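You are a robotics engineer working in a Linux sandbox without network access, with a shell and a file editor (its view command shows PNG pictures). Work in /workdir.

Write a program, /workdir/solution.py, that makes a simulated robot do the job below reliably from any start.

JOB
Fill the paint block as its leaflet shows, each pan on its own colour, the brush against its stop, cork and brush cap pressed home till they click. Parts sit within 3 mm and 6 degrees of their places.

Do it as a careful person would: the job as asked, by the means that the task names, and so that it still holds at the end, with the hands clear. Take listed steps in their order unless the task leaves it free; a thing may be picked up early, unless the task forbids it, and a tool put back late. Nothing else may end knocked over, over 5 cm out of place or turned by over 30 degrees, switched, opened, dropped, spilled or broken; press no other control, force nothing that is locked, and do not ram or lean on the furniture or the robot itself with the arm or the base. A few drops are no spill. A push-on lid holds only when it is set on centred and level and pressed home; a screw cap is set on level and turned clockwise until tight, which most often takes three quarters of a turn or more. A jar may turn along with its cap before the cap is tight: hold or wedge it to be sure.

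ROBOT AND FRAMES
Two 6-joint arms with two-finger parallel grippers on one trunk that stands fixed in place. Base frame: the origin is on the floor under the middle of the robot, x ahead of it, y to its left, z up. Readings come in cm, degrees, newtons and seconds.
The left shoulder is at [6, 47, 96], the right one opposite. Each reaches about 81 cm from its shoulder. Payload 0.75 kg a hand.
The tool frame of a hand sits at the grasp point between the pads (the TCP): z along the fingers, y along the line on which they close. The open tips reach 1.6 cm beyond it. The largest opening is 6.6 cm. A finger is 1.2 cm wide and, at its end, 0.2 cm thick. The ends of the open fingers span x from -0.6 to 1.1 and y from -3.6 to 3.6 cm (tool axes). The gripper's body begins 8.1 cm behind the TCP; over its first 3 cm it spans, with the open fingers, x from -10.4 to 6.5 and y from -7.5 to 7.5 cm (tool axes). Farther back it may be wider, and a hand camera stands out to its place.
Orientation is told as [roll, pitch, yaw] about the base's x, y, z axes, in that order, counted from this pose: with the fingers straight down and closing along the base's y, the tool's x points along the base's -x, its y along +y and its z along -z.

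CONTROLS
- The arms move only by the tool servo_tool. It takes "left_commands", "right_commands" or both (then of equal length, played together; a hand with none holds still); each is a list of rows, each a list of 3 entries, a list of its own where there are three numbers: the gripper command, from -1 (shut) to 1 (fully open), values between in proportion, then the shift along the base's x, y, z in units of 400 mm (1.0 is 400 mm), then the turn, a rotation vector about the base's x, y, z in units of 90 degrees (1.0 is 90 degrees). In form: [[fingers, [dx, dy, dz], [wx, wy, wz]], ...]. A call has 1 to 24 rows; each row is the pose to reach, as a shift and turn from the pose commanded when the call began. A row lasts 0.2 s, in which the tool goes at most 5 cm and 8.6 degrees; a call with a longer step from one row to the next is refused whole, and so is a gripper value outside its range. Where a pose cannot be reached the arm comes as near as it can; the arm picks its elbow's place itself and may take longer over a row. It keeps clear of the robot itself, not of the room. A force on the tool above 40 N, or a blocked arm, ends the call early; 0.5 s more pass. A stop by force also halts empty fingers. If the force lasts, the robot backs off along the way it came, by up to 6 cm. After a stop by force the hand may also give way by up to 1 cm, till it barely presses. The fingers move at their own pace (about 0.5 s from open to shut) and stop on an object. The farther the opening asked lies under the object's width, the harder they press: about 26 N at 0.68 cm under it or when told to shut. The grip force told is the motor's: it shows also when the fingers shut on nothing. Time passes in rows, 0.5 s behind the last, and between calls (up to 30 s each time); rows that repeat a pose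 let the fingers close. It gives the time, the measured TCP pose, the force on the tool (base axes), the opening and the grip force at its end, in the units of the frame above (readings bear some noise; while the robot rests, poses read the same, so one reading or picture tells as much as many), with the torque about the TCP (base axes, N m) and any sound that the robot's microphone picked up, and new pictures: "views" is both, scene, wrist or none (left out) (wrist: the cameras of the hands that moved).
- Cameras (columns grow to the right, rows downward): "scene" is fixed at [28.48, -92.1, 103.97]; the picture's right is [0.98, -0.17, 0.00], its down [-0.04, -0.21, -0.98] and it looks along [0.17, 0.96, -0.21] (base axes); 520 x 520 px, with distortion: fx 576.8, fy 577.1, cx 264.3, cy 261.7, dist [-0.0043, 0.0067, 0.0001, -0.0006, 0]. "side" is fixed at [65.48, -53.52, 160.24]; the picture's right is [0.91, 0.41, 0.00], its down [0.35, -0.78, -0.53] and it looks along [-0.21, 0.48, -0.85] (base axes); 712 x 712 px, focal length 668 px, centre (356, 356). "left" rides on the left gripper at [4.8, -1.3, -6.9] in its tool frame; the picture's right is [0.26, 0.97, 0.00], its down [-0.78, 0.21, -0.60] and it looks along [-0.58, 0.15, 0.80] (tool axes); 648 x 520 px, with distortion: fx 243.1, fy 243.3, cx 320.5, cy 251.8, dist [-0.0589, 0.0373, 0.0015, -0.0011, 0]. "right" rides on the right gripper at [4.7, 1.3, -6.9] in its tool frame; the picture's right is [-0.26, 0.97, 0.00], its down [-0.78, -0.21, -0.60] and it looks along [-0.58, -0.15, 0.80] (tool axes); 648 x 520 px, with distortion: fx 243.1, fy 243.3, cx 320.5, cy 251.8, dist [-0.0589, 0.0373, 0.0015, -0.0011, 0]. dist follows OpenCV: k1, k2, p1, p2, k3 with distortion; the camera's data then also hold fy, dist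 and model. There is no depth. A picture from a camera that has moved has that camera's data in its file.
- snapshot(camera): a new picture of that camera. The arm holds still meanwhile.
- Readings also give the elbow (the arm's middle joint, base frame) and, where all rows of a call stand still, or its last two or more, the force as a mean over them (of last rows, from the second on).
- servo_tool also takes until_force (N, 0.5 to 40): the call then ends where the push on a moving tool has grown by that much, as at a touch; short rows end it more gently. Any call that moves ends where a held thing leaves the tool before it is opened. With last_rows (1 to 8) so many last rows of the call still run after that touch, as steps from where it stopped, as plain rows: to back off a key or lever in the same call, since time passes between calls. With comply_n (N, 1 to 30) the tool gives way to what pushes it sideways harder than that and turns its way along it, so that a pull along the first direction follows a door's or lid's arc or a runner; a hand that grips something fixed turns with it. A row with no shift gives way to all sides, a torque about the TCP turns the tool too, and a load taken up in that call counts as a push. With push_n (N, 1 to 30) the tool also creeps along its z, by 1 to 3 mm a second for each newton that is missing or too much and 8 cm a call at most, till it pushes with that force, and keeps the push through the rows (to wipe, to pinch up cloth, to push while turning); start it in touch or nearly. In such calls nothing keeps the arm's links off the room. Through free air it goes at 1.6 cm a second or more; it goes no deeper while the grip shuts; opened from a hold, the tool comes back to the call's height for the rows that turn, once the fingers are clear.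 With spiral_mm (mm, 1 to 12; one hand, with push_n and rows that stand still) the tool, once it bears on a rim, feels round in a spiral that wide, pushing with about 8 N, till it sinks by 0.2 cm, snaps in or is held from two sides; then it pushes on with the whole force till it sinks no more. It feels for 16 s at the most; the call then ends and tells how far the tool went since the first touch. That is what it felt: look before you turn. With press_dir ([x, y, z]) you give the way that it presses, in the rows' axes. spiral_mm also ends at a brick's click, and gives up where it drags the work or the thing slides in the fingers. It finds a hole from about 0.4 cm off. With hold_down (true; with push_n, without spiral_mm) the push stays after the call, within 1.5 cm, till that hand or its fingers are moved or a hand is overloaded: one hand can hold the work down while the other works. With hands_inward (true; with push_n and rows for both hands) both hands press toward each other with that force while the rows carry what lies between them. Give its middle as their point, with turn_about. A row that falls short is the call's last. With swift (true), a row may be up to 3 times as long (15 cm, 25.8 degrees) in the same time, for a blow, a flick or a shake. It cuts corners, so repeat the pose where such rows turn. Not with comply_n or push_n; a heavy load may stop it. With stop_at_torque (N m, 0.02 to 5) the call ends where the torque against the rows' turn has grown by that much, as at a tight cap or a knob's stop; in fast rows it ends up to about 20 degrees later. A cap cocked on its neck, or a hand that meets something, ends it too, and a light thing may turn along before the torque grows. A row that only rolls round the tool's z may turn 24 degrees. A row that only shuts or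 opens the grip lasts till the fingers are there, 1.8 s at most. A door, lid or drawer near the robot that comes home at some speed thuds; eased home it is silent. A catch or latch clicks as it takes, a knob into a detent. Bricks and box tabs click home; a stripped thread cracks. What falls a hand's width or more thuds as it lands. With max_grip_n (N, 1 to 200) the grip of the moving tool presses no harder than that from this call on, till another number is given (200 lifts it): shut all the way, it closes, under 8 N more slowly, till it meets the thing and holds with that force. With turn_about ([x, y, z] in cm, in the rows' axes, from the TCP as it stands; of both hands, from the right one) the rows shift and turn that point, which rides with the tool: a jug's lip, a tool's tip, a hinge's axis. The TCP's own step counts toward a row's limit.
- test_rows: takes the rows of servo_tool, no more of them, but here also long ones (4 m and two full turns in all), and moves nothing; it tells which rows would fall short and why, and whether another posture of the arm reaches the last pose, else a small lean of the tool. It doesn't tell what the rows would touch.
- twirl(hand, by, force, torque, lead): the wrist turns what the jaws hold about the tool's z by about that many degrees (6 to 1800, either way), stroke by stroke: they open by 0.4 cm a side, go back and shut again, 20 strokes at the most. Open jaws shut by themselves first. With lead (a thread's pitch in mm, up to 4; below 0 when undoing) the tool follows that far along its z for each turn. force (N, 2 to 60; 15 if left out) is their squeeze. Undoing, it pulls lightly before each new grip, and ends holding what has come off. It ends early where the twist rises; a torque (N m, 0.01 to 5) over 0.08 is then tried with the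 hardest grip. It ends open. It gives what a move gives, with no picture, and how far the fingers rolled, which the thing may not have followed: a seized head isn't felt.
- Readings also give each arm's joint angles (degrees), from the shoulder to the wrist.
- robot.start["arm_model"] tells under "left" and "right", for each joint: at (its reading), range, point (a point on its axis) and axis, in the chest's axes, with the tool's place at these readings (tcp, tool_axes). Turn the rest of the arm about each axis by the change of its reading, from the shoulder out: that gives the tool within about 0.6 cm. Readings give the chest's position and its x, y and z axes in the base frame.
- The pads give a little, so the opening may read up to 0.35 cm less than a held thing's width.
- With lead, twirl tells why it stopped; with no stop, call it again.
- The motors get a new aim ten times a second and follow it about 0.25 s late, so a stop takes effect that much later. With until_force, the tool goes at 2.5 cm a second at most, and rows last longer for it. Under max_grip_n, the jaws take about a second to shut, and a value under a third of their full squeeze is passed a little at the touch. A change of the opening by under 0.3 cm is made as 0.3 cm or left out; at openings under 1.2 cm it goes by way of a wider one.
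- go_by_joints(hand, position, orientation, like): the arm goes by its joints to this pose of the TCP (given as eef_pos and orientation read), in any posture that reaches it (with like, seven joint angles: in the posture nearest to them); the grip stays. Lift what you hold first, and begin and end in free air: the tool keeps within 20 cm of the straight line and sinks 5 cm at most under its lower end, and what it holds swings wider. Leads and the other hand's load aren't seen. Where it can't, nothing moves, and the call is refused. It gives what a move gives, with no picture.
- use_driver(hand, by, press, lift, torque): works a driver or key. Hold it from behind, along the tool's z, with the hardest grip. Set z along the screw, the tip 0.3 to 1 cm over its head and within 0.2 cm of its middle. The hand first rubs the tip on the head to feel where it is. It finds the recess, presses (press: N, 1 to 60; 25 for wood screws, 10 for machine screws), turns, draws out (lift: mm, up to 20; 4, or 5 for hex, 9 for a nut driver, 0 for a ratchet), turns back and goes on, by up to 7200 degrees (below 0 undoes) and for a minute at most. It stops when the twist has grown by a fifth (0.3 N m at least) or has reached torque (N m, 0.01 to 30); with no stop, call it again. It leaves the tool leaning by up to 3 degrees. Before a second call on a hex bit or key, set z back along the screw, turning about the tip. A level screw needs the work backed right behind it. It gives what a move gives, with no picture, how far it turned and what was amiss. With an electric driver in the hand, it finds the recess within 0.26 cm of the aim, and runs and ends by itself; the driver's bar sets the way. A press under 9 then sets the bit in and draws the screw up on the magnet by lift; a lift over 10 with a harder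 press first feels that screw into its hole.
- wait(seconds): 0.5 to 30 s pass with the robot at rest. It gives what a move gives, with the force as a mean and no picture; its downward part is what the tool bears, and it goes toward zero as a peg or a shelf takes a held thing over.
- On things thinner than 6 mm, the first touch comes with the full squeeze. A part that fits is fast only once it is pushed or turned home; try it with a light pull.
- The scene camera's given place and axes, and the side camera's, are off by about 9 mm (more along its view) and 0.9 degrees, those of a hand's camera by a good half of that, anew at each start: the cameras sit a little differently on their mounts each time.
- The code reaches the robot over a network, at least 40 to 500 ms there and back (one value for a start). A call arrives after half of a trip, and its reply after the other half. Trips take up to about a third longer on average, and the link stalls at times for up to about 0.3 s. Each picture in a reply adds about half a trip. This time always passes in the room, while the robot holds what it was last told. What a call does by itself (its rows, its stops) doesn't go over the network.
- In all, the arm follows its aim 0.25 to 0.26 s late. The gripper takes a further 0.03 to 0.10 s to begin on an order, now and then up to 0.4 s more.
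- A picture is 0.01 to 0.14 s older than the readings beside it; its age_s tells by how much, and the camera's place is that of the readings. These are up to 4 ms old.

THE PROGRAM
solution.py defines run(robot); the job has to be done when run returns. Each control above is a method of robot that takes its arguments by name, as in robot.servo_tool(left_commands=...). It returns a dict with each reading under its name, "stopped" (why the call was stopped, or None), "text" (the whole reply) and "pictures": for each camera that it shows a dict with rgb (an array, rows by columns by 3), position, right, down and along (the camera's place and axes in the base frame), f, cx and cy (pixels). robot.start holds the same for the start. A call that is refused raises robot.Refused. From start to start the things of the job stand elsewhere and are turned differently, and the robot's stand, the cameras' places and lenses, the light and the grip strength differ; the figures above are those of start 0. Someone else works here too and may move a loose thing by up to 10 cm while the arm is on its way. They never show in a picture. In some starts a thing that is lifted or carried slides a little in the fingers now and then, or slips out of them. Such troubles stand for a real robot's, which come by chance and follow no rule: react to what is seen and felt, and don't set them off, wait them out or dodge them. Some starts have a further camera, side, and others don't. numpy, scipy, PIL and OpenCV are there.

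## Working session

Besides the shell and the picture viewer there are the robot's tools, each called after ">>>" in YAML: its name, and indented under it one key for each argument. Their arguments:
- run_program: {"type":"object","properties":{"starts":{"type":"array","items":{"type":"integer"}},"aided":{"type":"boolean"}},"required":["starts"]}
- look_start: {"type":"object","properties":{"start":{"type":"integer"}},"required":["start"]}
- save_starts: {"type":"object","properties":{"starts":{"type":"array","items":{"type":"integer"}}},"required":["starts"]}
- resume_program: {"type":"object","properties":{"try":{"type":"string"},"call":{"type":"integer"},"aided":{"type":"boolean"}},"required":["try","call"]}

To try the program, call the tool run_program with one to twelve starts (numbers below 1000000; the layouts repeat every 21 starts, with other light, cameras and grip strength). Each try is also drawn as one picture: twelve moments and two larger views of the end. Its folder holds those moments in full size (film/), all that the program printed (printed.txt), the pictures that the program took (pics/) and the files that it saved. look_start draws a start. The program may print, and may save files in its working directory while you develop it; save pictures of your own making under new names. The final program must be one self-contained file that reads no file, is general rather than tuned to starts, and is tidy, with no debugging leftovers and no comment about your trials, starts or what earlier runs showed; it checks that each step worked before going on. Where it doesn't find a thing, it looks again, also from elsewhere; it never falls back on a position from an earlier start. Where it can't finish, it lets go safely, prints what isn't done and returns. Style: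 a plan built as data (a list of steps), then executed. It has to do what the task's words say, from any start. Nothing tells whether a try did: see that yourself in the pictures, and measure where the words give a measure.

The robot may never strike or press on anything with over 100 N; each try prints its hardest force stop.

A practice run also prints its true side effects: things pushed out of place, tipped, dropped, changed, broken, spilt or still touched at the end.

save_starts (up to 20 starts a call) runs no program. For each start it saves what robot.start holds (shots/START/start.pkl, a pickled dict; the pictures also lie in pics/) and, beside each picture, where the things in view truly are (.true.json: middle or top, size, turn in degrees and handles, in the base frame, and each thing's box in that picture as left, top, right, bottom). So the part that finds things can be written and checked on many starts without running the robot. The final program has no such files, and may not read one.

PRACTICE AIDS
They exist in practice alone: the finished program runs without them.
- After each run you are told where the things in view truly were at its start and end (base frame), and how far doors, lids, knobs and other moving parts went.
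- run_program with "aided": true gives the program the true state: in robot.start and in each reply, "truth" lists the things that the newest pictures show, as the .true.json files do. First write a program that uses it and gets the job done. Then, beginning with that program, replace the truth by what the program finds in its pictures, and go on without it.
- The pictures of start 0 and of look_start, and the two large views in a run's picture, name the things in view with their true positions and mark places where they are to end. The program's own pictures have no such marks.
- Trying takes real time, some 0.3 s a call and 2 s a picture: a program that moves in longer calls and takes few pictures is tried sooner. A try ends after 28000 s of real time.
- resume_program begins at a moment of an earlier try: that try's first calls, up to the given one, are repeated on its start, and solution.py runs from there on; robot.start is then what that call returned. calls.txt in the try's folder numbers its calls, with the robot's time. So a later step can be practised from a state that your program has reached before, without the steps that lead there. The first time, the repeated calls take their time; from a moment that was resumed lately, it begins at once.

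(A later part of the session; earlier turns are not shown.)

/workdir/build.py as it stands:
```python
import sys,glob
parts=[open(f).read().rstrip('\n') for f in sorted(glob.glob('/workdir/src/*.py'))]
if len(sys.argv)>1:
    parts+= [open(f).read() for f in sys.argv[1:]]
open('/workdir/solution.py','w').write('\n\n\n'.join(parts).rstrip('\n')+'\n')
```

```bash
cd /workdir; for s in 47 49 41 44 5 12; do echo "== $s"; awk '/lead the cap/,0' runs/021_start$s/dev.txt | grep -v "^.*block right" | cut -c1-230 | tail -n 32 | grep -E "cap_on|cap on|press|note|TROUBLE|seated|inspect|FOUND"; done
```

```text
== 47
[93] == press the cap home t 41
[94]    cap_on_bristles cap 0.74 [ 0.42  0.03 -0.07 -0.    0.18 -0.21]
[94]    cap on bristles: way 1.6188700812267616
[101]    press [('right', array([ 0.,  0., -4.]), array([38.92, -8.52, 75.72]), [-2.6, -4.2, 1.0]), ('left', array([  0.,  -0., -15.]), array([38.74,  6.97, 75.8 ]), [6.0, -6.8, 10.8])]
[102]    press [('right', array([ 1.,  3., -4.]), array([38.77, -7.7 , 75.88]), [-1.0, -3.6, 1.3]), ('left', array([  0.,  -3., -15.]), array([38.7 ,  7.02, 75.79]), [5.9, -3.3, 12.1])]
[103]    press [('right', array([ 1.,  6., -4.]), array([38.76, -7.49, 75.81]), [0.5, -7.5, 1.4]), ('left', array([  0.,  -6., -15.]), array([38.71,  7.02, 75.78]), [2.3, 6.1, 15.9])]
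[104]    note ['heard: snap'] None
[104]    note ['heard: snap'] None
[104]    press [('right', array([ 2.,  9., -4.]), array([38.76, -7.36, 75.81]), [-0.1, -14.6, 1.2]), ('left', array([  0.,  -9., -15.]), array([38.72,  7.  , 75.78]), [3.4, 12.5, 16.6])]
[105]    press [('right', array([-0., -0., -2.]), array([38.71, -7.42, 75.78]), [-2.1, -0.7, -0.1]), ('left', array([ -0.,  -0., -10.]), array([38.64,  7.05, 75.81]), [3.8, -4.5, 6.4])]
[108]    press [('left', array([0., 0., 0.]), array([38.71,  7.02, 75.88]), [1.3, -1.2, 0.0])]
[112]    seated? capped brush 0.76 0.72 [ 0.   -0.06  0.19  0.61  0.   -0.75]
[112]    inspect capped brush [ 0.06  0.    0.19 -0.    0.61 -0.75]
[113]    seated? dish 0.99 0.98 [-0.02 -0.07 -0.03 -0.34 -0.24 -0.  ]
== 49
[109] == press the cap home t 44
[110]    cap_on_bristles cap 0.81 [ 0.47  0.15  0.08  0.   -0.04  0.39]
[110]    cap on bristles: way 1.6687027825350085
[118]    press [('right', array([ 0.,  0., -4.]), array([39.33, -5.43, 75.91]), [-3.7, -4.0, 1.1]), ('left', array([ -0.,  -0., -15.]), array([39.47, 10.28, 75.77]), [4.4, -6.3, 10.9])]
[119]    press [('right', array([ 1.,  3., -4.]), array([39.08, -4.63, 75.97]), [0.3, -3.8, -0.8]), ('left', array([ -0.,  -3., -15.]), array([39.45, 10.28, 75.76]), [2.6, 1.3, 13.2])]
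[120]    note ['heard: snap'] None
[120]    note ['heard: snap'] None
[120]    press [('right', array([ 1.,  6., -4.]), array([39.16, -4.43, 75.94]), [-0.6, -8.1, -0.1]), ('left', array([ -0.,  -6., -15.]), array([39.42, 10.28, 75.76]), [2.8, 6.5, 12.5])]
[121]    press [('right', array([-0., -0., -2.]), array([39.11, -4.51, 75.9 ]), [-1.3, -3.1, -0.5]), ('left', array([ -0.,  -0., -10.]), array([39.41, 10.32, 75.77]), [2.6, -3.0, 5.1])]
[124]    press [('left', array([0., 0., 0.]), array([39.44, 10.35, 75.8 ]), [0.4, -0.6, -1.2])]
[128]    seated? capped brush 0.78 0.77 [ 0.04 -0.01  0.03  1.31 -0.    0.22]
[128]    inspect capped brush [ 0.01  0.04  0.03 -0.    1.31  0.22]
[129]    seated? dish 0.99 0.96 [ 0.09 -0.06 -0.06 -0.63 -0.93  0.  ]
== 41
[99] == press the cap home t 44
[100]    cap_on_bristles cap 0.91 [ 0.35  0.1  -0.03  0.   -0.09  1.51]
[100]    cap on bristles: way 1.5456736429831568
[107]    press [('right', array([ 0.,  0., -4.]), array([39.06, -5.66, 75.76]), [-3.6, -4.8, 0.0]), ('left', array([  0.,  -0., -15.]), array([39.  , 10.06, 75.69]), [4.6, -4.7, 10.9])]
[108]    press [('right', array([ 1.,  3., -4.]), array([38.79, -4.76, 75.91]), [1.2, -1.7, -0.5]), ('left', array([  0.,  -3., -15.]), array([38.99, 10.06, 75.7 ]), [2.7, 1.7, 14.7])]
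[109]    press [('right', array([ 1.,  6., -4.]), array([38.72, -4.68, 75.88]), [-0.8, -10.9, 1.5]), ('left', array([  0.,  -6., -15.]), array([38.96, 10.05, 75.71]), [3.9, 8.0, 14.5])]
[110]    note ['heard: snap'] None
[110]    note ['heard: snap'] None
[110]    press [('right', array([ 2.,  9., -4.]), array([38.69, -4.17, 75.89]), [0.3, -11.5, 2.5]), ('left', array([  0.,  -9., -15.]), array([38.81,  9.63, 75.73]), [4.1, 8.7, 10.8])]
[111]    press [('right', array([-0., -0., -2.]), array([38.71, -4.16, 75.85]), [-1.0, 0.2, -0.2]), ('left', array([ -0.,  -0., -10.]), array([38.71,  9.62, 75.69]), [3.3, -4.7, 6.2])]
[114]    press [('left', array([0., 0., 0.]), array([38.7 ,  9.59, 75.73]), [-0.5, 0.7, -0.6])]
[118]    seated? capped brush 0.80 0.73 [ 0.04  0.04 -0.03  1.35  0.    0.09]
[118]    inspect capped brush [-0.04  0.04 -0.03 -0.    1.35  0.09]
[119]    seated? dish 1.00 0.98 [-0.06  0.09  0.02 -0.29 -0.41  0.  ]
== 44
[82] == press the cap home t 41
[83]    cap_on_bristles cap 0.88 [ 0.43 -0.01  0.01 -0.    0.34  1.47]
[83]    cap on bristles: way 1.625172673082583
[90]    press [('right', array([ 0.,  0., -4.]), array([38.02, -5.5 , 75.86]), [-2.8, -4.6, 0.3]), ('left', array([ -0.,  -0., -15.]), array([40.17,  9.99, 75.88]), [5.2, -5.2, 10.4])]
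[91]    press [('right', array([ 1.,  3., -4.]), array([38.11, -4.94, 75.85]), [-0.2, -2.9, 1.2]), ('left', array([ -0.,  -3., -15.]), array([40.12, 10.  , 75.87]), [4.9, 0.2, 10.7])]
[92]    press [('right', array([ 2.,  6., -4.]), array([38.07, -4.48, 75.95]), [0.0, -5.4, -0.9]), ('left', array([ -1.,  -6., -15.]), array([40.09,  9.95, 75.85]), [6.3, 4.4, 12.1])]
[93]    note ['heard: snap'] None
[93]    note ['heard: snap'] None
[93]    press [('right', array([ 3.,  9., -4.]), array([38.05, -4.2 , 76.01]), [-2.1, -11.7, -0.2]), ('left', array([ -1.,  -9., -15.]), array([39.6 ,  9.49, 75.86]), [5.9, 6.1, 11.3])]
[94]    press [('right', array([-0., -0., -2.]), array([38.06, -4.26, 75.99]), [-1.7, -2.4, -0.6]), ('left', array([ -0.,  -0., -10.]), array([39.41,  9.45, 75.88]), [2.2, -3.6, 7.4])]
[97]    press [('left', array([0., 0., 0.]), array([39.5 ,  9.42, 75.9 ]), [0.5, -1.3, -0.2])]
[101]    seated? capped brush 0.89 0.86 [-0.02  0.05 -0.11  2.16 -0.29  0.45]
[101]    inspect capped brush [-0.05 -0.02 -0.11 -0.    2.18  0.45]
[102]    seated? dish 0.98 0.98 [-0.01  0.08  0.01  0.42 -0.8   0.  ]
== 5
[102] == press the cap home t 41
[103]    cap_on_bristles cap 0.81 [ 0.48  0.04  0.    0.    0.17 -1.05]
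[103]    cap on bristles: way 1.6823285349896917
[111]    press [('right', array([ 0.,  0., -4.]), array([39.15, -8.46, 75.79]), [-3.9, -5.2, 1.4]), ('left', array([  0.,  -0., -15.]), array([38.74,  7.26, 75.82]), [4.9, -6.8, 12.4])]
[112]    press [('right', array([ 1.,  3., -4.]), array([38.86, -7.57, 75.9 ]), [-1.5, -3.7, 0.2]), ('left', array([  0.,  -3., -15.]), array([38.72,  7.28, 75.82]), [3.2, 1.1, 13.1])]
[113]    press [('right', array([ 1.,  6., -4.]), array([38.81, -7.09, 75.96]), [2.1, -5.6, 0.6]), ('left', array([  0.,  -6., -15.]), array([38.73,  7.29, 75.81]), [3.8, 4.5, 14.7])]
[114]    note ['heard: snap'] None
[114]    note ['heard: snap'] None
[114]    press [('right', array([ 2.,  9., -4.]), array([38.81, -6.96, 76.01]), [-1.1, -14.6, 1.2]), ('left', array([  0.,  -9., -15.]), array([38.74,  7.26, 75.81]), [2.2, 12.8, 15.2])]
[115]    press [('right', array([-0., -0., -2.]), array([38.85, -6.99, 75.87]), [1.7, 2.3, -0.6]), ('left', array([ -0.,  -0., -10.]), array([38.68,  7.31, 75.84]), [3.9, -4.0, 9.3])]
[118]    press [('left', array([0., 0., 0.]), array([38.74,  7.36, 75.86]), [1.3, -1.9, -0.2])]
[122]    seated? capped brush 0.96 0.94 [-0.07  0.05 -0.01  1.69  0.02  0.16]
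[122]    inspect capped brush [-0.05 -0.07 -0.01 -0.    1.69  0.16]
[123]    seated? dish 1.00 0.99 [-0.01  0.04 -0.03 -0.38 -0.23 -0.  ]
== 12
[85] == press the cap home t 41
[86]    cap_on_bristles cap 0.88 [ 0.43 -0.03 -0.   -0.    0.09  1.1 ]
[86]    cap on bristles: way 1.633530582224561
[93]    press [('right', array([ 0.,  0., -4.]), array([39.24, -4.79, 75.84]), [-3.6, -3.8, 0.5]), ('left', array([  0.,  -0., -15.]), array([38.94, 10.76, 75.74]), [5.9, -4.7, 9.5])]
[94]    press [('right', array([ 1.,  3., -4.]), array([38.94, -4.03, 75.94]), [-0.3, -2.9, 1.4]), ('left', array([  0.,  -3., -15.]), array([38.93, 10.75, 75.74]), [4.0, 0.0, 10.6])]
[95]    press [('right', array([ 1.,  6., -4.]), array([38.96, -3.77, 75.91]), [-1.1, -9.2, 1.0]), ('left', array([  0.,  -6., -15.]), array([38.93, 10.73, 75.74]), [3.2, 7.5, 15.0])]
[96]    note ['heard: snap'] None
[96]    note ['heard: snap'] None
[96]    press [('right', array([ 2.,  9., -4.]), array([38.95, -3.5 , 75.9 ]), [-0.9, -13.0, 0.1]), ('left', array([  0.,  -9., -15.]), array([38.82, 10.53, 75.76]), [3.5, 10.0, 11.6])]
[97]    press [('right', array([-0., -0., -2.]), array([38.97, -3.53, 75.71]), [3.0, 4.7, -0.8]), ('left', array([ -0.,  -0., -10.]), array([38.67, 10.47, 75.75]), [1.6, -3.6, 5.2])]
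[100]    press [('left', array([0., 0., 0.]), array([38.66, 10.46, 75.79]), [0.5, -1.3, -1.5])]
[104]    seated? capped brush 0.88 0.85 [ 0.01 -0.04  0.04  1.46  0.01 -0.49]
[104]    inspect capped brush [ 0.04  0.01  0.04  0.    1.46 -0.49]
[105]    seated? dish 1.00 0.99 [ 0.02  0.1   0.04  1.18 -0.07 -0.  ]
```

```bash
cd /workdir && python build.py dev_log.py
```

```text
(no output)
```

>>> run_program:
  starts: [50,51,52,53,54,55,56,57,58,59,60,61]

```text
start 50: the program ran to its end; ended at 650 s after 255 calls; force stops 0; side effects: none; picture: runs/022_start50/film.png
truly, at the start (base frame, cm): paint block middle [58.5, -10.2, 75.3], turned -84.0 degrees; yellow paint pan middle [48.1, 16.0, 74.8], turned -96.0 degrees; orange paint pan middle [65.9, 22.9, 74.8], turned 114.0 degrees; red paint pan middle [41.2, 6.1, 74.8], turned -13.0 degrees; pink paint pan middle [64.6, 5.5, 74.8], turned -111.0 degrees; purple paint pan middle [42.5, 24.6, 74.8], turned -145.0 degrees; blue paint pan middle [62.7, 16.0, 74.8], turned -95.0 degrees; green paint pan middle [54.9, 7.1, 74.8], turned 83.0 degrees; brown paint pan middle [40.6, 16.4, 74.8], turned -75.0 degrees; black paint pan middle [57.6, 22.4, 74.8], turned -109.0 degrees; teal water pot middle [57.6, -32.7, 76.1], turned -96.0 degrees; white mixing dish middle [41.5, -1.3, 74.9], turned 10.0 degrees; pocket brush middle [45.1, -16.2, 75.2], turned 6.0 degrees; cork stopper middle [64.8, -39.9, 75.1], turned -114.0 degrees; brass brush cap middle [44.5, -30.6, 74.6], turned 0.0 degrees; brush rest middle [45.0, -14.7, 74.6], turned -84.0 degrees
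truly, at the end (base frame, cm): paint block middle [45.3, 2.9, 75.3], turned -85.0 degrees; yellow paint pan middle [50.2, 10.6, 75.7], turned -68.0 degrees; orange paint pan middle [50.5, 6.2, 75.7], turned 93.0 degrees; red paint pan middle [51.0, 1.8, 75.7], turned -9.0 degrees; pink paint pan middle [45.8, 10.2, 75.7], turned -109.0 degrees; purple paint pan middle [46.2, 5.8, 75.7], turned -159.0 degrees; blue paint pan middle [46.6, 1.4, 75.7], turned -115.0 degrees; green paint pan middle [41.4, 9.8, 75.7], turned 75.0 degrees; brown paint pan middle [41.8, 5.4, 75.7], turned -73.0 degrees; black paint pan middle [42.2, 1.0, 75.7], turned -135.0 degrees; teal water pot middle [50.8, -3.3, 77.0], turned -69.0 degrees; white mixing dish middle [44.2, -3.8, 75.8], turned 6.0 degrees; pocket brush middle [38.6, 2.5, 76.2], turned 4.0 degrees; cork stopper middle [50.8, -3.3, 79.3], turned -81.0 degrees; brass brush cap middle [38.9, -2.3, 76.2], turned 5.0 degrees; iris leaf quill middle [28.2, 44.3, 75.2], turned 0.0 degrees
the paint block is filled

start 51: the program ran to its end; ended at 677 s after 254 calls; force stops 0; side effects: none; picture: runs/022_start51/film.png
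truly, at the start (base frame, cm): paint block middle [55.3, -6.7, 75.3], turned -84.0 degrees; yellow paint pan middle [45.7, 15.7, 74.8], turned -101.0 degrees; orange paint pan middle [63.1, 20.5, 74.8], turned -41.0 degrees; red paint pan middle [39.5, 7.5, 74.8], turned -23.0 degrees; pink paint pan middle [57.4, 9.5, 74.8], turned 32.0 degrees; purple paint pan middle [39.7, 24.7, 74.8], turned -23.0 degrees; blue paint pan middle [54.4, 17.1, 74.8], turned -139.0 degrees; green paint pan middle [51.4, 10.7, 74.8], turned -115.0 degrees; brown paint pan middle [44.8, 10.4, 74.8], turned 117.0 degrees; black paint pan middle [46.2, 25.8, 74.8], turned -114.0 degrees; teal water pot middle [46.3, -37.0, 76.1], turned 27.0 degrees; white mixing dish middle [40.9, -15.0, 74.9], turned -83.0 degrees; pocket brush middle [42.3, -25.3, 75.2], turned -28.0 degrees; cork stopper middle [57.3, -27.7, 75.1], turned 106.0 degrees; brass brush cap middle [63.7, -25.9, 74.6], turned -136.0 degrees; brush rest middle [43.1, -24.0, 74.6], turned -118.0 degrees
truly, at the end (base frame, cm): paint block middle [45.5, -3.8, 75.3], turned -87.0 degrees; yellow paint pan middle [50.8, 3.7, 75.7], turned -109.0 degrees; orange paint pan middle [51.0, -0.6, 75.7], turned -64.0 degrees; red paint pan middle [51.2, -5.1, 75.7], turned -41.0 degrees; pink paint pan middle [46.4, 3.4, 75.7], turned 19.0 degrees; purple paint pan middle [46.6, -1.0, 75.7], turned -24.0 degrees; blue paint pan middle [46.9, -5.3, 75.7], turned -151.0 degrees; green paint pan middle [42.0, 3.3, 75.7], turned -130.0 degrees; brown paint pan middle [42.2, -1.2, 75.7], turned 104.0 degrees; black paint pan middle [42.5, -5.6, 75.7], turned -93.0 degrees; teal water pot middle [50.9, -10.1, 77.0], turned 53.0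 degrees; white mixing dish middle [44.3, -10.5, 75.8], turned -88.0 degrees; pocket brush middle [38.8, -3.8, 76.2], turned 3.0 degrees; cork stopper middle [50.9, -10.1, 79.3], turned 124.0 degrees; brass brush cap middle [39.0, -8.6, 76.2], turned 3.0 degrees; iris leaf quill middle [28.2, 44.3, 75.2], turned 0.0 degrees
seat the dish: the right arm stopped: stopped in row 14 (right hand): the held thing left the tool; the commanded pose is now the measured one
seat the dish: the dish is not between the fingers
seat the dish: the dish sits badly in the fingers
the paint block is filled

start 52: the program ran to its end; ended at 197 s after 58 calls; force stops 0; side effects: none; picture: runs/022_start52/film.png
truly, at the start (base frame, cm): paint block middle [56.2, -17.0, 75.3], turned -90.0 degrees; yellow paint pan middle [49.1, 1.8, 74.8], turned -93.0 degrees; orange paint pan middle [62.2, 8.1, 74.8], turned -170.0 degrees; red paint pan middle [41.8, -16.4, 74.8], turned -170.0 degrees; pink paint pan middle [62.4, -1.4, 74.8], turned -123.0 degrees; purple paint pan middle [47.8, 15.6, 74.8], turned -140.0 degrees; blue paint pan middle [55.2, 1.6, 74.8], turned -166.0 degrees; green paint pan middle [42.7, -6.2, 74.8], turned 37.0 degrees; brown paint pan middle [44.1, 8.9, 74.8], turned -115.0 degrees; black paint pan middle [56.3, 12.9, 74.8], turned -102.0 degrees; teal water pot middle [52.8, -34.1, 76.1], turned 2.0 degrees; white mixing dish middle [54.3, -42.0, 74.9], turned -128.0 degrees; pocket brush middle [42.2, -26.1, 75.2], turned 16.0 degrees; cork stopper middle [62.8, -32.0, 75.1], turned -25.0 degrees; brass brush cap middle [51.9, -52.3, 74.6], turned 158.0 degrees; brush rest middle [41.9, -24.6, 74.6], turned -74.0 degrees
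truly, at the end (base frame, cm): paint block middle [56.2, -17.0, 75.3], turned -90.0 degrees; yellow paint pan middle [60.9, 15.8, 74.8], turned -106.0 degrees; orange paint pan middle [62.2, 8.1, 74.8], turned -170.0 degrees; red paint pan middle [41.8, -16.4, 74.8], turned -170.0 degrees; pink paint pan middle [62.4, -1.4, 74.8], turned -123.0 degrees; purple paint pan middle [47.8, 15.6, 74.8], turned -140.0 degrees; blue paint pan middle [52.9, 16.3, 74.8], turned 163.0 degrees; green paint pan middle [39.7, -33.5, 74.8], turned 12.0 degrees; brown paint pan middle [43.1, 13.8, 74.8], turned -112.0 degrees; black paint pan middle [56.3, 12.9, 74.8], turned -102.0 degrees; teal water pot middle [52.8, -34.1, 76.1], turned 2.0 degrees; white mixing dish middle [54.3, -42.0, 74.9], turned -128.0 degrees; pocket brush middle [42.2, -26.1, 75.2], turned 16.0 degrees; cork stopper middle [62.8, -32.0, 75.1], turned -25.0 degrees; brass brush cap middle [51.9, -52.3, 74.6], turned 158.0 degrees; iris leaf quill middle [28.2, 34.3, 75.2], turned 0.0 degrees
draw the block near: the pink is out of reach
draw the block near: the pink is out of reach
draw the block near: the pink is out of reach
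draw the block near: the pink is out of reach
not done: draw the block near; seat the red pan; seat the orange pan; seat the yellow pan; seat the blue pan; seat the purple pan; seat the pink pan; seat the black pan; seat the brown pan; seat the green pan; seat the dish; seat the pot; cork the pot; lay the brush against its stop; lead the cap over the bristles; press the cap home; see that the capped brush lies against its stop; check the filled block

start 53: the program ran to its end; ended at 668 s after 215 calls; force stops 0; side effects: brush cap on the floor; picture: runs/022_start53/film.png
truly, at the start (base frame, cm): paint block middle [51.1, -7.2, 75.3], turned 21.0 degrees; yellow paint pan middle [53.6, 16.4, 74.8], turned -119.0 degrees; orange paint pan middle [58.2, 26.7, 74.8], turned -150.0 degrees; red paint pan middle [39.5, 12.3, 74.8], turned 46.0 degrees; pink paint pan middle [59.9, 7.6, 74.8], turned 107.0 degrees; purple paint pan middle [40.2, 26.3, 74.8], turned 133.0 degrees; blue paint pan middle [65.0, 12.4, 74.8], turned 109.0 degrees; green paint pan middle [54.0, 10.1, 74.8], turned -67.0 degrees; brown paint pan middle [48.6, 9.8, 74.8], turned -80.0 degrees; black paint pan middle [41.2, 20.5, 74.8], turned 64.0 degrees; teal water pot middle [61.2, -24.3, 76.1], turned -149.0 degrees; white mixing dish middle [60.4, -40.5, 74.9], turned 69.0 degrees; pocket brush middle [44.4, -26.7, 75.2], turned 20.0 degrees; cork stopper middle [41.8, -43.1, 75.1], turned 150.0 degrees; brass brush cap middle [52.1, -34.3, 74.6], turned -51.0 degrees; brush rest middle [43.9, -25.2, 74.6], turned -70.0 degrees
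truly, at the end (base frame, cm): paint block middle [44.6, 3.5, 75.3], turned -86.0 degrees; yellow paint pan middle [49.7, 11.0, 75.7], turned -134.0 degrees; orange paint pan middle [49.9, 6.7, 75.7], turned -120.0 degrees; red paint pan middle [50.3, 2.3, 75.7], turned 62.0 degrees; pink paint pan middle [45.3, 10.8, 75.7], turned 97.0 degrees; purple paint pan middle [45.6, 6.4, 75.7], turned 161.0 degrees; blue paint pan middle [46.0, 1.9, 75.7], turned 82.0 degrees; green paint pan middle [40.9, 10.4, 75.7], turned -114.0 degrees; brown paint pan middle [41.3, 6.1, 75.7], turned -77.0 degrees; black paint pan middle [41.5, 1.7, 75.7], turned 41.0 degrees; teal water pot middle [50.1, -2.8, 77.0], turned -134.0 degrees; white mixing dish middle [43.5, -3.1, 75.8], turned 105.0 degrees; pocket brush middle [38.0, 3.3, 76.3], turned 5.0 degrees; cork stopper middle [50.1, -2.8, 79.3], turned -180.0 degrees; brass brush cap middle [59.5, -48.5, 0.7], turned 75.0 degrees; iris leaf quill middle [28.2, 44.3, 75.2], turned 0.0 degrees
lead the cap over the bristles: the right arm stopped: stopped in row 4 (right hand): the held thing left the tool; the commanded pose is now the measured one
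lead the cap over the bristles: the cap is out of reach
lead the cap over the bristles: the cap is out of reach
lead the cap over the bristles: the cap is out of reach
not done: lead the cap over the bristles; press the cap home; see that the capped brush lies against its stop; check the filled block

start 54: the program ran to its end; ended at 618 s after 229 calls; force stops 0; side effects: none; picture: runs/022_start54/film.png
truly, at the start (base frame, cm): paint block middle [56.7, 0.1, 75.3], turned -90.0 degrees; yellow paint pan middle [50.6, 25.8, 74.8], turned -169.0 degrees; orange paint pan middle [57.3, 33.7, 74.8], turned -60.0 degrees; red paint pan middle [41.8, 8.6, 74.8], turned -165.0 degrees; pink paint pan middle [56.2, 17.5, 74.8], turned 133.0 degrees; purple paint pan middle [40.0, 30.4, 74.8], turned 152.0 degrees; blue paint pan middle [60.9, 23.0, 74.8], turned 152.0 degrees; green paint pan middle [47.6, 15.4, 74.8], turned 125.0 degrees; brown paint pan middle [42.7, 21.0, 74.8], turned -148.0 degrees; black paint pan middle [47.0, 32.3, 74.8], turned 158.0 degrees; teal water pot middle [48.1, -32.3, 76.1], turned -158.0 degrees; white mixing dish middle [39.0, -4.0, 74.9], turned 52.0 degrees; pocket brush middle [41.4, -19.8, 75.2], turned -21.0 degrees; cork stopper middle [59.9, -17.7, 75.1], turned 147.0 degrees; brass brush cap middle [50.4, -23.9, 74.6], turned -159.0 degrees; brush rest middle [42.0, -18.4, 74.6], turned -111.0 degrees
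truly, at the end (base frame, cm): paint block middle [46.2, 1.7, 75.3], turned -90.0 degrees; yellow paint pan middle [51.8, 8.8, 75.7], turned 176.0 degrees; orange paint pan middle [51.8, 4.4, 75.7], turned -89.0 degrees; red paint pan middle [51.8, 0.1, 75.7], turned -143.0 degrees; pink paint pan middle [47.5, 8.9, 75.7], turned 121.0 degrees; purple paint pan middle [47.4, 4.5, 75.7], turned 132.0 degrees; blue paint pan middle [47.4, 0.0, 75.7], turned 126.0 degrees; green paint pan middle [43.1, 8.9, 75.7], turned 116.0 degrees; brown paint pan middle [43.0, 4.5, 75.7], turned -161.0 degrees; black paint pan middle [43.0, 0.1, 75.7], turned 126.0 degrees; teal water pot middle [51.1, -5.0, 77.0], turned -133.0 degrees; white mixing dish middle [44.5, -4.9, 75.8], turned 46.0 degrees; pocket brush middle [39.4, 2.1, 76.2], turned -1.0 degrees; cork stopper middle [51.1, -5.0, 79.3], turned 161.0 degrees; brass brush cap middle [39.4, -2.7, 76.2], turned -1.0 degrees; flax quill middle [32.2, 54.3, 75.2], turned 180.0 degrees
the paint block is filled

start 55: the program ran to its end; ended at 704 s after 277 calls; force stops 0; side effects: none; picture: runs/022_start55/film.png
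truly, at the start (base frame, cm): paint block middle [56.7, -9.1, 75.3], turned -84.0 degrees; yellow paint pan middle [56.7, 19.9, 74.8], turned -18.0 degrees; orange paint pan middle [64.0, 25.3, 74.8], turned 149.0 degrees; red paint pan middle [44.2, 10.6, 74.8], turned -19.0 degrees; pink paint pan middle [64.4, 12.4, 74.8], turned 113.0 degrees; purple paint pan middle [43.6, 21.2, 74.8], turned 70.0 degrees; blue paint pan middle [44.0, 4.0, 74.8], turned -153.0 degrees; green paint pan middle [52.2, 12.5, 74.8], turned -60.0 degrees; brown paint pan middle [49.5, 7.2, 74.8], turned 88.0 degrees; black paint pan middle [50.4, 21.6, 74.8], turned -114.0 degrees; teal water pot middle [41.2, -14.9, 76.1], turned -54.0 degrees; white mixing dish middle [60.4, -27.6, 74.9], turned -2.0 degrees; pocket brush middle [42.8, -30.1, 75.2], turned 20.0 degrees; cork stopper middle [73.6, -33.4, 75.1], turned -50.0 degrees; brass brush cap middle [53.5, -24.8, 74.6], turned -15.0 degrees; brush rest middle [42.4, -28.7, 74.6], turned -70.0 degrees
truly, at the end (base frame, cm): paint block middle [46.6, -2.6, 75.3], turned -87.0 degrees; yellow paint pan middle [51.7, 5.0, 75.7], turned -33.0 degrees; orange paint pan middle [52.0, 0.5, 75.7], turned 93.0 degrees; red paint pan middle [52.3, -3.8, 75.7], turned -65.0 degrees; pink paint pan middle [47.4, 4.6, 75.7], turned 96.0 degrees; purple paint pan middle [47.7, 0.3, 75.7], turned 55.0 degrees; blue paint pan middle [47.9, -4.2, 75.7], turned -149.0 degrees; green paint pan middle [43.0, 4.4, 75.7], turned -74.0 degrees; brown paint pan middle [43.3, 0.1, 75.7], turned 88.0 degrees; black paint pan middle [43.5, -4.4, 75.7], turned -139.0 degrees; teal water pot middle [52.0, -8.9, 77.0], turned -60.0 degrees;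 white mixing dish middle [45.4, -9.3, 75.8], turned 21.0 degrees; pocket brush middle [39.9, -2.6, 76.2], turned 3.0 degrees; cork stopper middle [52.0, -8.9, 79.3], turned -71.0 degrees; brass brush cap middle [40.1, -7.5, 76.2], turned -177.0 degrees; flax quill middle [32.2, 44.4, 75.2], turned 180.0 degrees
lay the brush against its stop: the brush doesn't lie against its stop
the paint block is filled

start 56: the program ran to its end; ended at 624 s after 240 calls; force stops 0; side effects: none; picture: runs/022_start56/film.png
truly, at the start (base frame, cm): paint block middle [55.7, -4.3, 75.3], turned 177.0 degrees; yellow paint pan middle [54.4, 23.8, 74.8], turned 176.0 degrees; orange paint pan middle [66.9, 29.9, 74.8], turned 163.0 degrees; red paint pan middle [42.8, 9.3, 74.8], turned -153.0 degrees; pink paint pan middle [65.9, 13.4, 74.8], turned -66.0 degrees; purple paint pan middle [43.2, 25.2, 74.8], turned -35.0 degrees; blue paint pan middle [57.1, 18.4, 74.8], turned 159.0 degrees; green paint pan middle [48.9, 10.4, 74.8], turned 164.0 degrees; brown paint pan middle [44.7, 17.8, 74.8], turned -77.0 degrees; black paint pan middle [63.0, 21.0, 74.8], turned 44.0 degrees; teal water pot middle [56.2, -36.4, 76.1], turned 64.0 degrees; white mixing dish middle [37.9, -10.8, 74.9], turned 44.0 degrees; pocket brush middle [56.7, -23.0, 75.2], turned -35.0 degrees; cork stopper middle [40.3, -2.7, 75.1], turned -35.0 degrees; brass brush cap middle [40.9, -21.0, 74.6], turned -171.0 degrees; pine needle quill middle [35.8, 49.3, 75.2], turned 0.0 degrees
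truly, at the end (base frame, cm): paint block middle [45.9, 1.7, 75.3], turned -103.0 degrees; yellow paint pan middle [52.9, 7.4, 75.7], turned 164.0 degrees; orange paint pan middle [51.9, 3.2, 75.7], turned 134.0 degrees; red paint pan middle [50.9, -1.1, 75.7], turned -154.0 degrees; pink paint pan middle [48.6, 8.5, 75.7], turned -79.0 degrees; purple paint pan middle [47.6, 4.2, 75.7], turned -51.0 degrees; blue paint pan middle [46.6, -0.1, 75.7], turned 139.0 degrees; green paint pan middle [44.3, 9.5, 75.7], turned 150.0 degrees; brown paint pan middle [43.4, 5.2, 75.7], turned -90.0 degrees; black paint pan middle [42.4, 0.9, 75.7], turned 16.0 degrees; teal water pot middle [49.3, -5.8, 77.0], turned 84.0 degrees; white mixing dish middle [42.8, -4.3, 75.8], turned 44.0 degrees; pocket brush middle [39.4, 3.5, 76.2], turned -14.0 degrees; cork stopper middle [49.3, -5.8, 79.3], turned -44.0 degrees; brass brush cap middle [38.3, -1.2, 76.2], turned -13.0 degrees; flax quill middle [32.2, 49.3, 75.2], turned 180.0 degrees
the paint block is filled

start 57: the program ran to its end; ended at 669 s after 265 calls; force stops 0; side effects: none; picture: runs/022_start57/film.png
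truly, at the start (base frame, cm): paint block middle [58.3, -8.7, 75.3], turned -95.0 degrees; yellow paint pan middle [44.9, 3.0, 74.8], turned -64.0 degrees; orange paint pan middle [50.6, 15.7, 74.8], turned 92.0 degrees; red paint pan middle [44.2, 19.0, 74.8], turned 67.0 degrees; pink paint pan middle [64.9, 6.2, 74.8], turned -125.0 degrees; purple paint pan middle [39.3, 12.7, 74.8], turned -171.0 degrees; blue paint pan middle [57.9, 7.3, 74.8], turned -73.0 degrees; green paint pan middle [51.0, 6.7, 74.8], turned -81.0 degrees; brown paint pan middle [55.7, 19.4, 74.8], turned -86.0 degrees; black paint pan middle [61.2, 24.4, 74.8], turned -28.0 degrees; teal water pot middle [59.4, -32.6, 76.1], turned -70.0 degrees; white mixing dish middle [44.4, -3.9, 74.9], turned -54.0 degrees; pocket brush middle [40.1, -24.3, 75.2], turned 11.0 degrees; cork stopper middle [53.1, -24.0, 75.1], turned 105.0 degrees; brass brush cap middle [46.3, -33.2, 74.6], turned -166.0 degrees; brush rest middle [39.9, -22.8, 74.6], turned -79.0 degrees
truly, at the end (base frame, cm): paint block middle [46.2, 2.2, 75.3], turned -97.0 degrees; yellow paint pan middle [52.6, 8.6, 75.7], turned -53.0 degrees; orange paint pan middle [52.1, 4.3, 75.7], turned 84.0 degrees; red paint pan middle [51.6, -0.1, 75.7], turned 77.0 degrees; pink paint pan middle [48.2, 9.2, 75.7], turned -153.0 degrees; purple paint pan middle [47.7, 4.8, 75.7], turned -171.0 degrees; blue paint pan middle [47.2, 0.4, 75.7], turned -105.0 degrees; green paint pan middle [43.8, 9.7, 75.7], turned -85.0 degrees; brown paint pan middle [43.4, 5.3, 75.7], turned -111.0 degrees; black paint pan middle [42.8, 0.9, 75.7], turned -56.0 degrees; teal water pot middle [50.4, -5.0, 77.0], turned -41.0 degrees;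 white mixing dish middle [43.9, -4.2, 75.8], turned -45.0 degrees; pocket brush middle [39.6, 3.2, 76.2], turned -7.0 degrees; cork stopper middle [50.4, -5.0, 79.3], turned 122.0 degrees; brass brush cap middle [39.0, -1.6, 76.2], turned -7.0 degrees; flax quill middle [32.2, 44.4, 75.2], turned 180.0 degrees
the paint block is filled

start 58: the program ran to its end; ended at 685 s after 248 calls; force stops 0; side effects: none; picture: runs/022_start58/film.png
truly, at the start (base frame, cm): paint block middle [58.9, -15.2, 75.3], turned -91.0 degrees; yellow paint pan middle [48.5, 8.9, 74.8], turned -170.0 degrees; orange paint pan middle [65.0, 15.7, 74.8], turned -21.0 degrees; red paint pan middle [45.7, -3.3, 74.8], turned -52.0 degrees; pink paint pan middle [53.1, 0.8, 74.8], turned -151.0 degrees; purple paint pan middle [42.2, 18.0, 74.8], turned -74.0 degrees; blue paint pan middle [55.0, 9.5, 74.8], turned -161.0 degrees; green paint pan middle [44.4, -9.6, 74.8], turned 39.0 degrees; brown paint pan middle [40.7, 9.3, 74.8], turned 175.0 degrees; black paint pan middle [57.0, 15.6, 74.8], turned 114.0 degrees; teal water pot middle [37.4, -31.5, 76.1], turned 30.0 degrees; white mixing dish middle [37.0, -2.7, 74.9], turned -33.0 degrees; pocket brush middle [44.6, -23.3, 75.2], turned 18.0 degrees; cork stopper middle [51.8, -43.5, 75.1], turned 32.0 degrees; brass brush cap middle [59.9, -37.1, 74.6], turned -167.0 degrees; brush rest middle [44.2, -21.8, 74.6], turned -72.0 degrees
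truly, at the end (base frame, cm): paint block middle [46.1, -0.6, 75.3], turned -89.0 degrees; yellow paint pan middle [51.6, 6.7, 75.7], turned -170.0 degrees; orange paint pan middle [51.6, 2.3, 75.7], turned -36.0 degrees; red paint pan middle [51.7, -2.2, 75.7], turned -55.0 degrees; pink paint pan middle [47.2, 6.6, 75.7], turned -149.0 degrees; purple paint pan middle [47.2, 2.2, 75.7], turned -81.0 degrees; blue paint pan middle [47.4, -2.2, 75.7], turned -173.0 degrees; green paint pan middle [42.8, 6.5, 75.7], turned 41.0 degrees; brown paint pan middle [42.8, 2.2, 75.7], turned -177.0 degrees; black paint pan middle [42.9, -2.2, 75.7], turned 97.0 degrees; teal water pot middle [48.5, -20.2, 76.0], turned -58.0 degrees; white mixing dish middle [44.5, -7.2, 75.8], turned -30.0 degrees; pocket brush middle [51.1, -12.7, 75.2], turned -89.0 degrees; cork stopper middle [51.8, -43.5, 75.1], turned 32.0 degrees; brass brush cap middle [59.9, -37.1, 74.6], turned -167.0 degrees; iris leaf quill middle [28.2, 39.3, 75.2], turned 0.0 degrees
seat the pot: the pot sits badly in the fingers
seat the pot: not in sight: pot
seat the pot: not in sight: pot
seat the pot: not in sight: pot
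not done: seat the pot; cork the pot; lay the brush against its stop; lead the cap over the bristles; press the cap home; see that the capped brush lies against its stop; check the filled block

start 59: the program ran to its end; ended at 601 s after 215 calls; force stops 0; side effects: none; picture: runs/022_start59/film.png
truly, at the start (base frame, cm): paint block middle [56.7, 0.4, 75.3], turned -86.0 degrees; yellow paint pan middle [51.0, 24.3, 74.8], turned -61.0 degrees; orange paint pan middle [68.2, 32.4, 74.8], turned -68.0 degrees; red paint pan middle [48.7, 18.0, 74.8], turned -23.0 degrees; pink paint pan middle [61.9, 20.7, 74.8], turned -176.0 degrees; purple paint pan middle [45.5, 34.1, 74.8], turned -12.0 degrees; blue paint pan middle [60.0, 26.1, 74.8], turned 22.0 degrees; green paint pan middle [54.3, 18.8, 74.8], turned 164.0 degrees; brown paint pan middle [39.9, 23.0, 74.8], turned -106.0 degrees; black paint pan middle [43.0, 29.0, 74.8], turned -123.0 degrees; teal water pot middle [59.4, -14.8, 76.1], turned 69.0 degrees; white mixing dish middle [42.7, 10.0, 74.9], turned -68.0 degrees; pocket brush middle [40.8, -16.3, 75.2], turned -8.0 degrees; cork stopper middle [71.2, -24.2, 75.1], turned 111.0 degrees; brass brush cap middle [58.6, -26.9, 74.6], turned 103.0 degrees; brush rest middle [41.1, -14.8, 74.6], turned -98.0 degrees
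truly, at the end (base frame, cm): paint block middle [45.8, 4.5, 75.3], turned -86.0 degrees; yellow paint pan middle [50.9, 12.0, 75.7], turned -52.0 degrees; orange paint pan middle [51.2, 7.6, 75.7], turned -96.0 degrees; red paint pan middle [51.6, 3.2, 75.7], turned -22.0 degrees; pink paint pan middle [46.5, 11.7, 75.7], turned 168.0 degrees; purple paint pan middle [46.8, 7.3, 75.7], turned -37.0 degrees; blue paint pan middle [47.1, 2.9, 75.7], turned -3.0 degrees; green paint pan middle [42.2, 11.4, 75.7], turned 150.0 degrees; brown paint pan middle [42.4, 7.0, 75.7], turned -118.0 degrees; black paint pan middle [42.8, 2.7, 75.7], turned -138.0 degrees; teal water pot middle [51.2, -1.8, 77.0], turned 82.0 degrees; white mixing dish middle [44.7, -2.2, 75.8], turned -85.0 degrees; pocket brush middle [39.1, 4.3, 76.2], turned 4.0 degrees; cork stopper middle [51.2, -1.8, 79.3], turned 136.0 degrees; brass brush cap middle [39.4, -0.5, 76.2], turned -176.0 degrees; iris leaf quill middle [28.2, 54.3, 75.2], turned 0.0 degrees
the paint block is filled

start 60: the program ran to its end; ended at 665 s after 239 calls; force stops 0; side effects: none; picture: runs/022_start60/film.png
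truly, at the start (base frame, cm): paint block middle [53.2, 1.8, 75.3], turned 168.0 degrees; yellow paint pan middle [49.1, 24.3, 74.8], turned -76.0 degrees; orange paint pan middle [63.8, 31.0, 74.8], turned 16.0 degrees; red paint pan middle [46.6, 16.6, 74.8], turned 136.0 degrees; pink paint pan middle [66.0, 20.1, 74.8], turned -12.0 degrees; purple paint pan middle [39.9, 33.9, 74.8], turned 114.0 degrees; blue paint pan middle [59.8, 15.7, 74.8], turned 50.0 degrees; green paint pan middle [54.3, 16.4, 74.8], turned -70.0 degrees; brown paint pan middle [41.2, 23.6, 74.8], turned -53.0 degrees; black paint pan middle [50.6, 30.8, 74.8], turned -71.0 degrees; teal water pot middle [36.6, -14.4, 76.1], turned -56.0 degrees; white mixing dish middle [54.3, -33.9, 74.9], turned -172.0 degrees; pocket brush middle [44.5, -18.1, 75.2], turned -2.0 degrees; cork stopper middle [60.2, -26.2, 75.1], turned 72.0 degrees; brass brush cap middle [59.3, -14.3, 74.6], turned 65.0 degrees; brush rest middle [44.6, -16.6, 74.6], turned -92.0 degrees
truly, at the end (base frame, cm): paint block middle [45.4, 4.2, 75.3], turned -101.0 degrees; yellow paint pan middle [52.4, 10.2, 75.7], turned -87.0 degrees; orange paint pan middle [51.4, 5.9, 75.7], turned -11.0 degrees; red paint pan middle [50.6, 1.6, 75.7], turned 126.0 degrees; pink paint pan middle [48.0, 11.1, 75.7], turned -29.0 degrees; purple paint pan middle [47.2, 6.8, 75.7], turned 81.0 degrees; blue paint pan middle [46.4, 2.4, 75.7], turned 32.0 degrees; green paint pan middle [43.6, 11.9, 75.7], turned -71.0 degrees; brown paint pan middle [42.8, 7.6, 75.7], turned -77.0 degrees; black paint pan middle [41.9, 3.3, 75.7], turned -102.0 degrees; teal water pot middle [49.1, -3.3, 77.0], turned -68.0 degrees;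 white mixing dish middle [42.6, -2.0, 75.8], turned -136.0 degrees; pocket brush middle [38.9, 5.8, 76.2], turned -11.0 degrees; cork stopper middle [49.1, -3.3, 79.3], turned 95.0 degrees; brass brush cap middle [38.1, 1.1, 76.2], turned -11.0 degrees; iris leaf quill middle [28.2, 54.4, 75.2], turned 0.0 degrees
the paint block is filled

start 61: the program ran to its end; ended at 562 s after 217 calls; force stops 0; side effects: none; picture: runs/022_start61/film.png
truly, at the start (base frame, cm): paint block middle [51.0, -1.6, 75.3], turned -98.0 degrees; yellow paint pan middle [59.6, 24.1, 74.8], turned -2.0 degrees; orange paint pan middle [49.3, 20.5, 74.8], turned 118.0 degrees; red paint pan middle [42.1, 14.0, 74.8], turned 10.0 degrees; pink paint pan middle [57.9, 14.4, 74.8], turned -93.0 degrees; purple paint pan middle [43.2, 19.8, 74.8], turned 132.0 degrees; blue paint pan middle [54.8, 21.2, 74.8], turned -89.0 degrees; green paint pan middle [51.6, 14.2, 74.8], turned 7.0 degrees; brown paint pan middle [40.0, 27.0, 74.8], turned -21.0 degrees; black paint pan middle [58.8, 30.3, 74.8], turned -40.0 degrees; teal water pot middle [50.0, -39.0, 76.1], turned -60.0 degrees; white mixing dish middle [55.7, -18.3, 74.9], turned 152.0 degrees; pocket brush middle [41.0, -22.4, 75.2], turned 10.0 degrees; cork stopper middle [61.2, -34.0, 75.1], turned 155.0 degrees; brass brush cap middle [53.0, -27.1, 74.6], turned -53.0 degrees; brush rest middle [40.9, -21.0, 74.6], turned -80.0 degrees
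truly, at the end (base frame, cm): paint block middle [45.4, 2.5, 75.3], turned -98.0 degrees; yellow paint pan middle [52.0, 8.9, 75.7], turned -19.0 degrees; orange paint pan middle [51.4, 4.5, 75.7], turned 106.0 degrees; red paint pan middle [50.7, 0.2, 75.7], turned 25.0 degrees; pink paint pan middle [47.7, 9.4, 75.7], turned -104.0 degrees; purple paint pan middle [47.0, 5.2, 75.7], turned 123.0 degrees; blue paint pan middle [46.3, 0.8, 75.7], turned -110.0 degrees; green paint pan middle [43.2, 10.2, 75.7], turned 48.0 degrees; brown paint pan middle [42.6, 5.8, 75.7], turned -40.0 degrees; black paint pan middle [42.0, 1.4, 75.7], turned -95.0 degrees; teal water pot middle [49.4, -4.8, 77.0], turned -23.0 degrees; white mixing dish middle [42.9, -3.9, 75.8], turned 172.0 degrees; pocket brush middle [38.8, 3.8, 76.2], turned -9.0 degrees; cork stopper middle [49.4, -4.8, 79.3], turned -174.0 degrees; brass brush cap middle [38.1, -1.0, 76.2], turned -9.0 degrees; iris leaf quill middle [28.2, 49.4, 75.2], turned 0.0 degrees
the paint block is filled
```

```bash
cd /workdir; cut -c1-260 runs/022_start52/dev.txt | grep -v "block left\|block right" | head -70
```

```text
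[0] == look over the table t 1
[19]    chi 60 True [ 56.69 -16.19 -89.9 ]
[19] block [ 56.69 -16.19 -89.9 ] front 36.25 {'red': [42.3, -15.5], 'orange': [62.7, 9.0], 'yellow': [49.5, 2.7], 'blue': [55.8, 2.5], 'purple': [48.3, 16.6], 'pink': [62.9, -0.6], 'black': [56.6, 13.6], 'brown': [44.6, 9.8], 'green': [43.2, -5.6], 'dish': [5
[19] == draw the block near t 34
[19] route [[56.7, -16.2, -89.9], [51.2, 0.0, -89.9], [45.8, 0.0, -89.9]] ['green', 'brown', 'blue', 'pink', 'yellow']
[19] pick brown left at [44.61  9.83 73.89] lean 9 swerve 0
[20]    sight brown 1.00 1.00 [44.52  9.6  73.99] [-0.09 -0.23  0.1   0.42 -0.11 -0.  ]
[23]    picked True 2.65 [ 0.06  0.   -0.01  0.07  0.18  0.15]
[24]    feel brown 1.00 [ 0.01 -0.01  0.01 -0.22 -0.76 -0.  ]
[27]    sight brown 1.00 1.00 [43.47 14.49 74.01] [-0.   -0.08  0.03  0.05  0.18 -0.  ]
[27]    put down
[27] route [[56.7, -16.3, -89.5], [51.2, 0.0, -89.5], [45.8, 0.0, -89.5]] ['green', 'blue', 'pink', 'yellow']
[27] pick green right at [43.2  -5.58 73.91] lean 9 swerve 0
[29]    sight green 1.00 0.98 [43.19 -5.45 73.99] [-0.01  0.12  0.08 -0.65 -0.43 -0.  ]
[32]    picked True 2.65 [-0.13  0.   -0.12 -0.2  -0.33  0.01]
[33]    feel green 0.98 [ 0.05 -0.02  0.   -0.77 -0.39 -0.  ]
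[36]    sight green 0.99 0.98 [ 40.21 -32.79  73.98] [ 0.02 -0.06 -0.02 -0.22  0.08 -0.  ]
[36]    put down
[36] route [[56.7, -16.2, -89.9], [51.2, 0.0, -89.9], [45.8, 0.0, -89.9]] ['blue', 'pink', 'yellow']
[36] pick yellow left at [49.53  2.73 73.87] lean 15 swerve 0
[38]    sight yellow 0.96 0.71 [49.59  2.45 73.99] [ 0.06 -0.27  0.12  0.8   0.19 -0.  ]
[41]    picked True 2.65 [-0.01  0.   -0.07  0.1   0.14  0.11]
[42]    feel yellow 0.97 [-0.08  0.   -0.02  0.31 -0.36 -0.  ]
[45]    sight yellow 0.95 0.64 [61.3  16.56 73.94] [ 0.   -0.1  -0.02 -0.04  0.11  0.  ]
[45]    put down
[45] route [[56.7, -16.3, -89.8], [51.2, 0.0, -89.8], [45.8, 0.0, -89.8]] ['blue', 'pink']
[45] pick blue left at [55.8   2.48 73.92] lean 24 swerve 0
[46]    sight blue 1.00 0.99 [55.75  2.33 73.98] [-0.04 -0.15  0.06  0.15 -0.56 -0.  ]
[49]    picked True 2.65 [ 0.    0.   -0.05  0.04  0.25  0.3 ]
[50]    feel blue 0.89 [-0.04  0.   -0.01 -0.28 -0.07  0.  ]
[53]    sight blue 1.00 0.99 [53.38 16.92 73.95] [ 0.01 -0.11  0.05  0.12  0.13 -0.  ]
[53]    put down
[53] route [[56.7, -16.1, -89.9], [51.2, 0.0, -89.9], [45.8, 0.0, -89.9]] ['pink']
[53] TROUBLE the pink is out of reach ['act', 'draw_block_near', 'set_aside']
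[53] == make safe t 39
[54] == look over the table t 39
[54] block [ 56.68 -16.07 -89.92] front 36.25 {'red': [42.3, -15.5], 'orange': [62.7, 9.0], 'purple': [48.3, 16.6], 'pink': [62.9, -0.6], 'black': [56.6, 13.6], 'dish': [54.8, -41.2], 'pot': [53.6, -33.8], 'cork': [63.2, -31.1], 'brush': [42.8, -25.1], 'cap': 
[54] == draw the block near t 39
[54] route [[56.7, -16.1, -89.9], [51.2, 0.0, -89.9], [45.8, 0.0, -89.9]] ['pink']
[54] TROUBLE the pink is out of reach ['act', 'draw_block_near', 'set_aside']
[54] == make safe t 40
[55] == look over the table t 40
[55] block [ 56.68 -16.07 -89.92] front 36.25 {'red': [42.3, -15.5], 'orange': [62.7, 9.0], 'purple': [48.3, 16.6], 'pink': [62.9, -0.6], 'black': [56.6, 13.6], 'dish': [54.8, -41.2], 'pot': [53.6, -33.8], 'cork': [63.2, -31.1], 'brush': [42.8, -25.1], 'cap': 
[55] == draw the block near t 40
[55] route [[56.7, -16.1, -89.9], [51.2, 0.0, -89.9], [45.8, 0.0, -89.9]] ['pink']
[55] TROUBLE the pink is out of reach ['act', 'draw_block_near', 'set_aside']
[55] == make safe t 41
[56] == look over the table t 41
[56] block [ 56.68 -16.07 -89.92] front 36.25 {'red': [42.3, -15.5], 'orange': [62.7, 9.0], 'purple': [48.3, 16.6], 'pink': [62.9, -0.6], 'black': [56.6, 13.6], 'dish': [54.8, -41.2], 'pot': [53.6, -33.8], 'cork': [63.2, -31.1], 'brush': [42.8, -25.1], 'cap': 
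[56] == draw the block near t 41
[56] route [[56.7, -16.1, -89.9], [51.2, 0.0, -89.9], [45.8, 0.0, -89.9]] ['pink']
[56] TROUBLE the pink is out of reach ['act', 'draw_block_near', 'set_aside']
[56] == make safe t 42
[57] == withdraw t 42
[58] end block [ 56.68 -16.07 -89.92]
```

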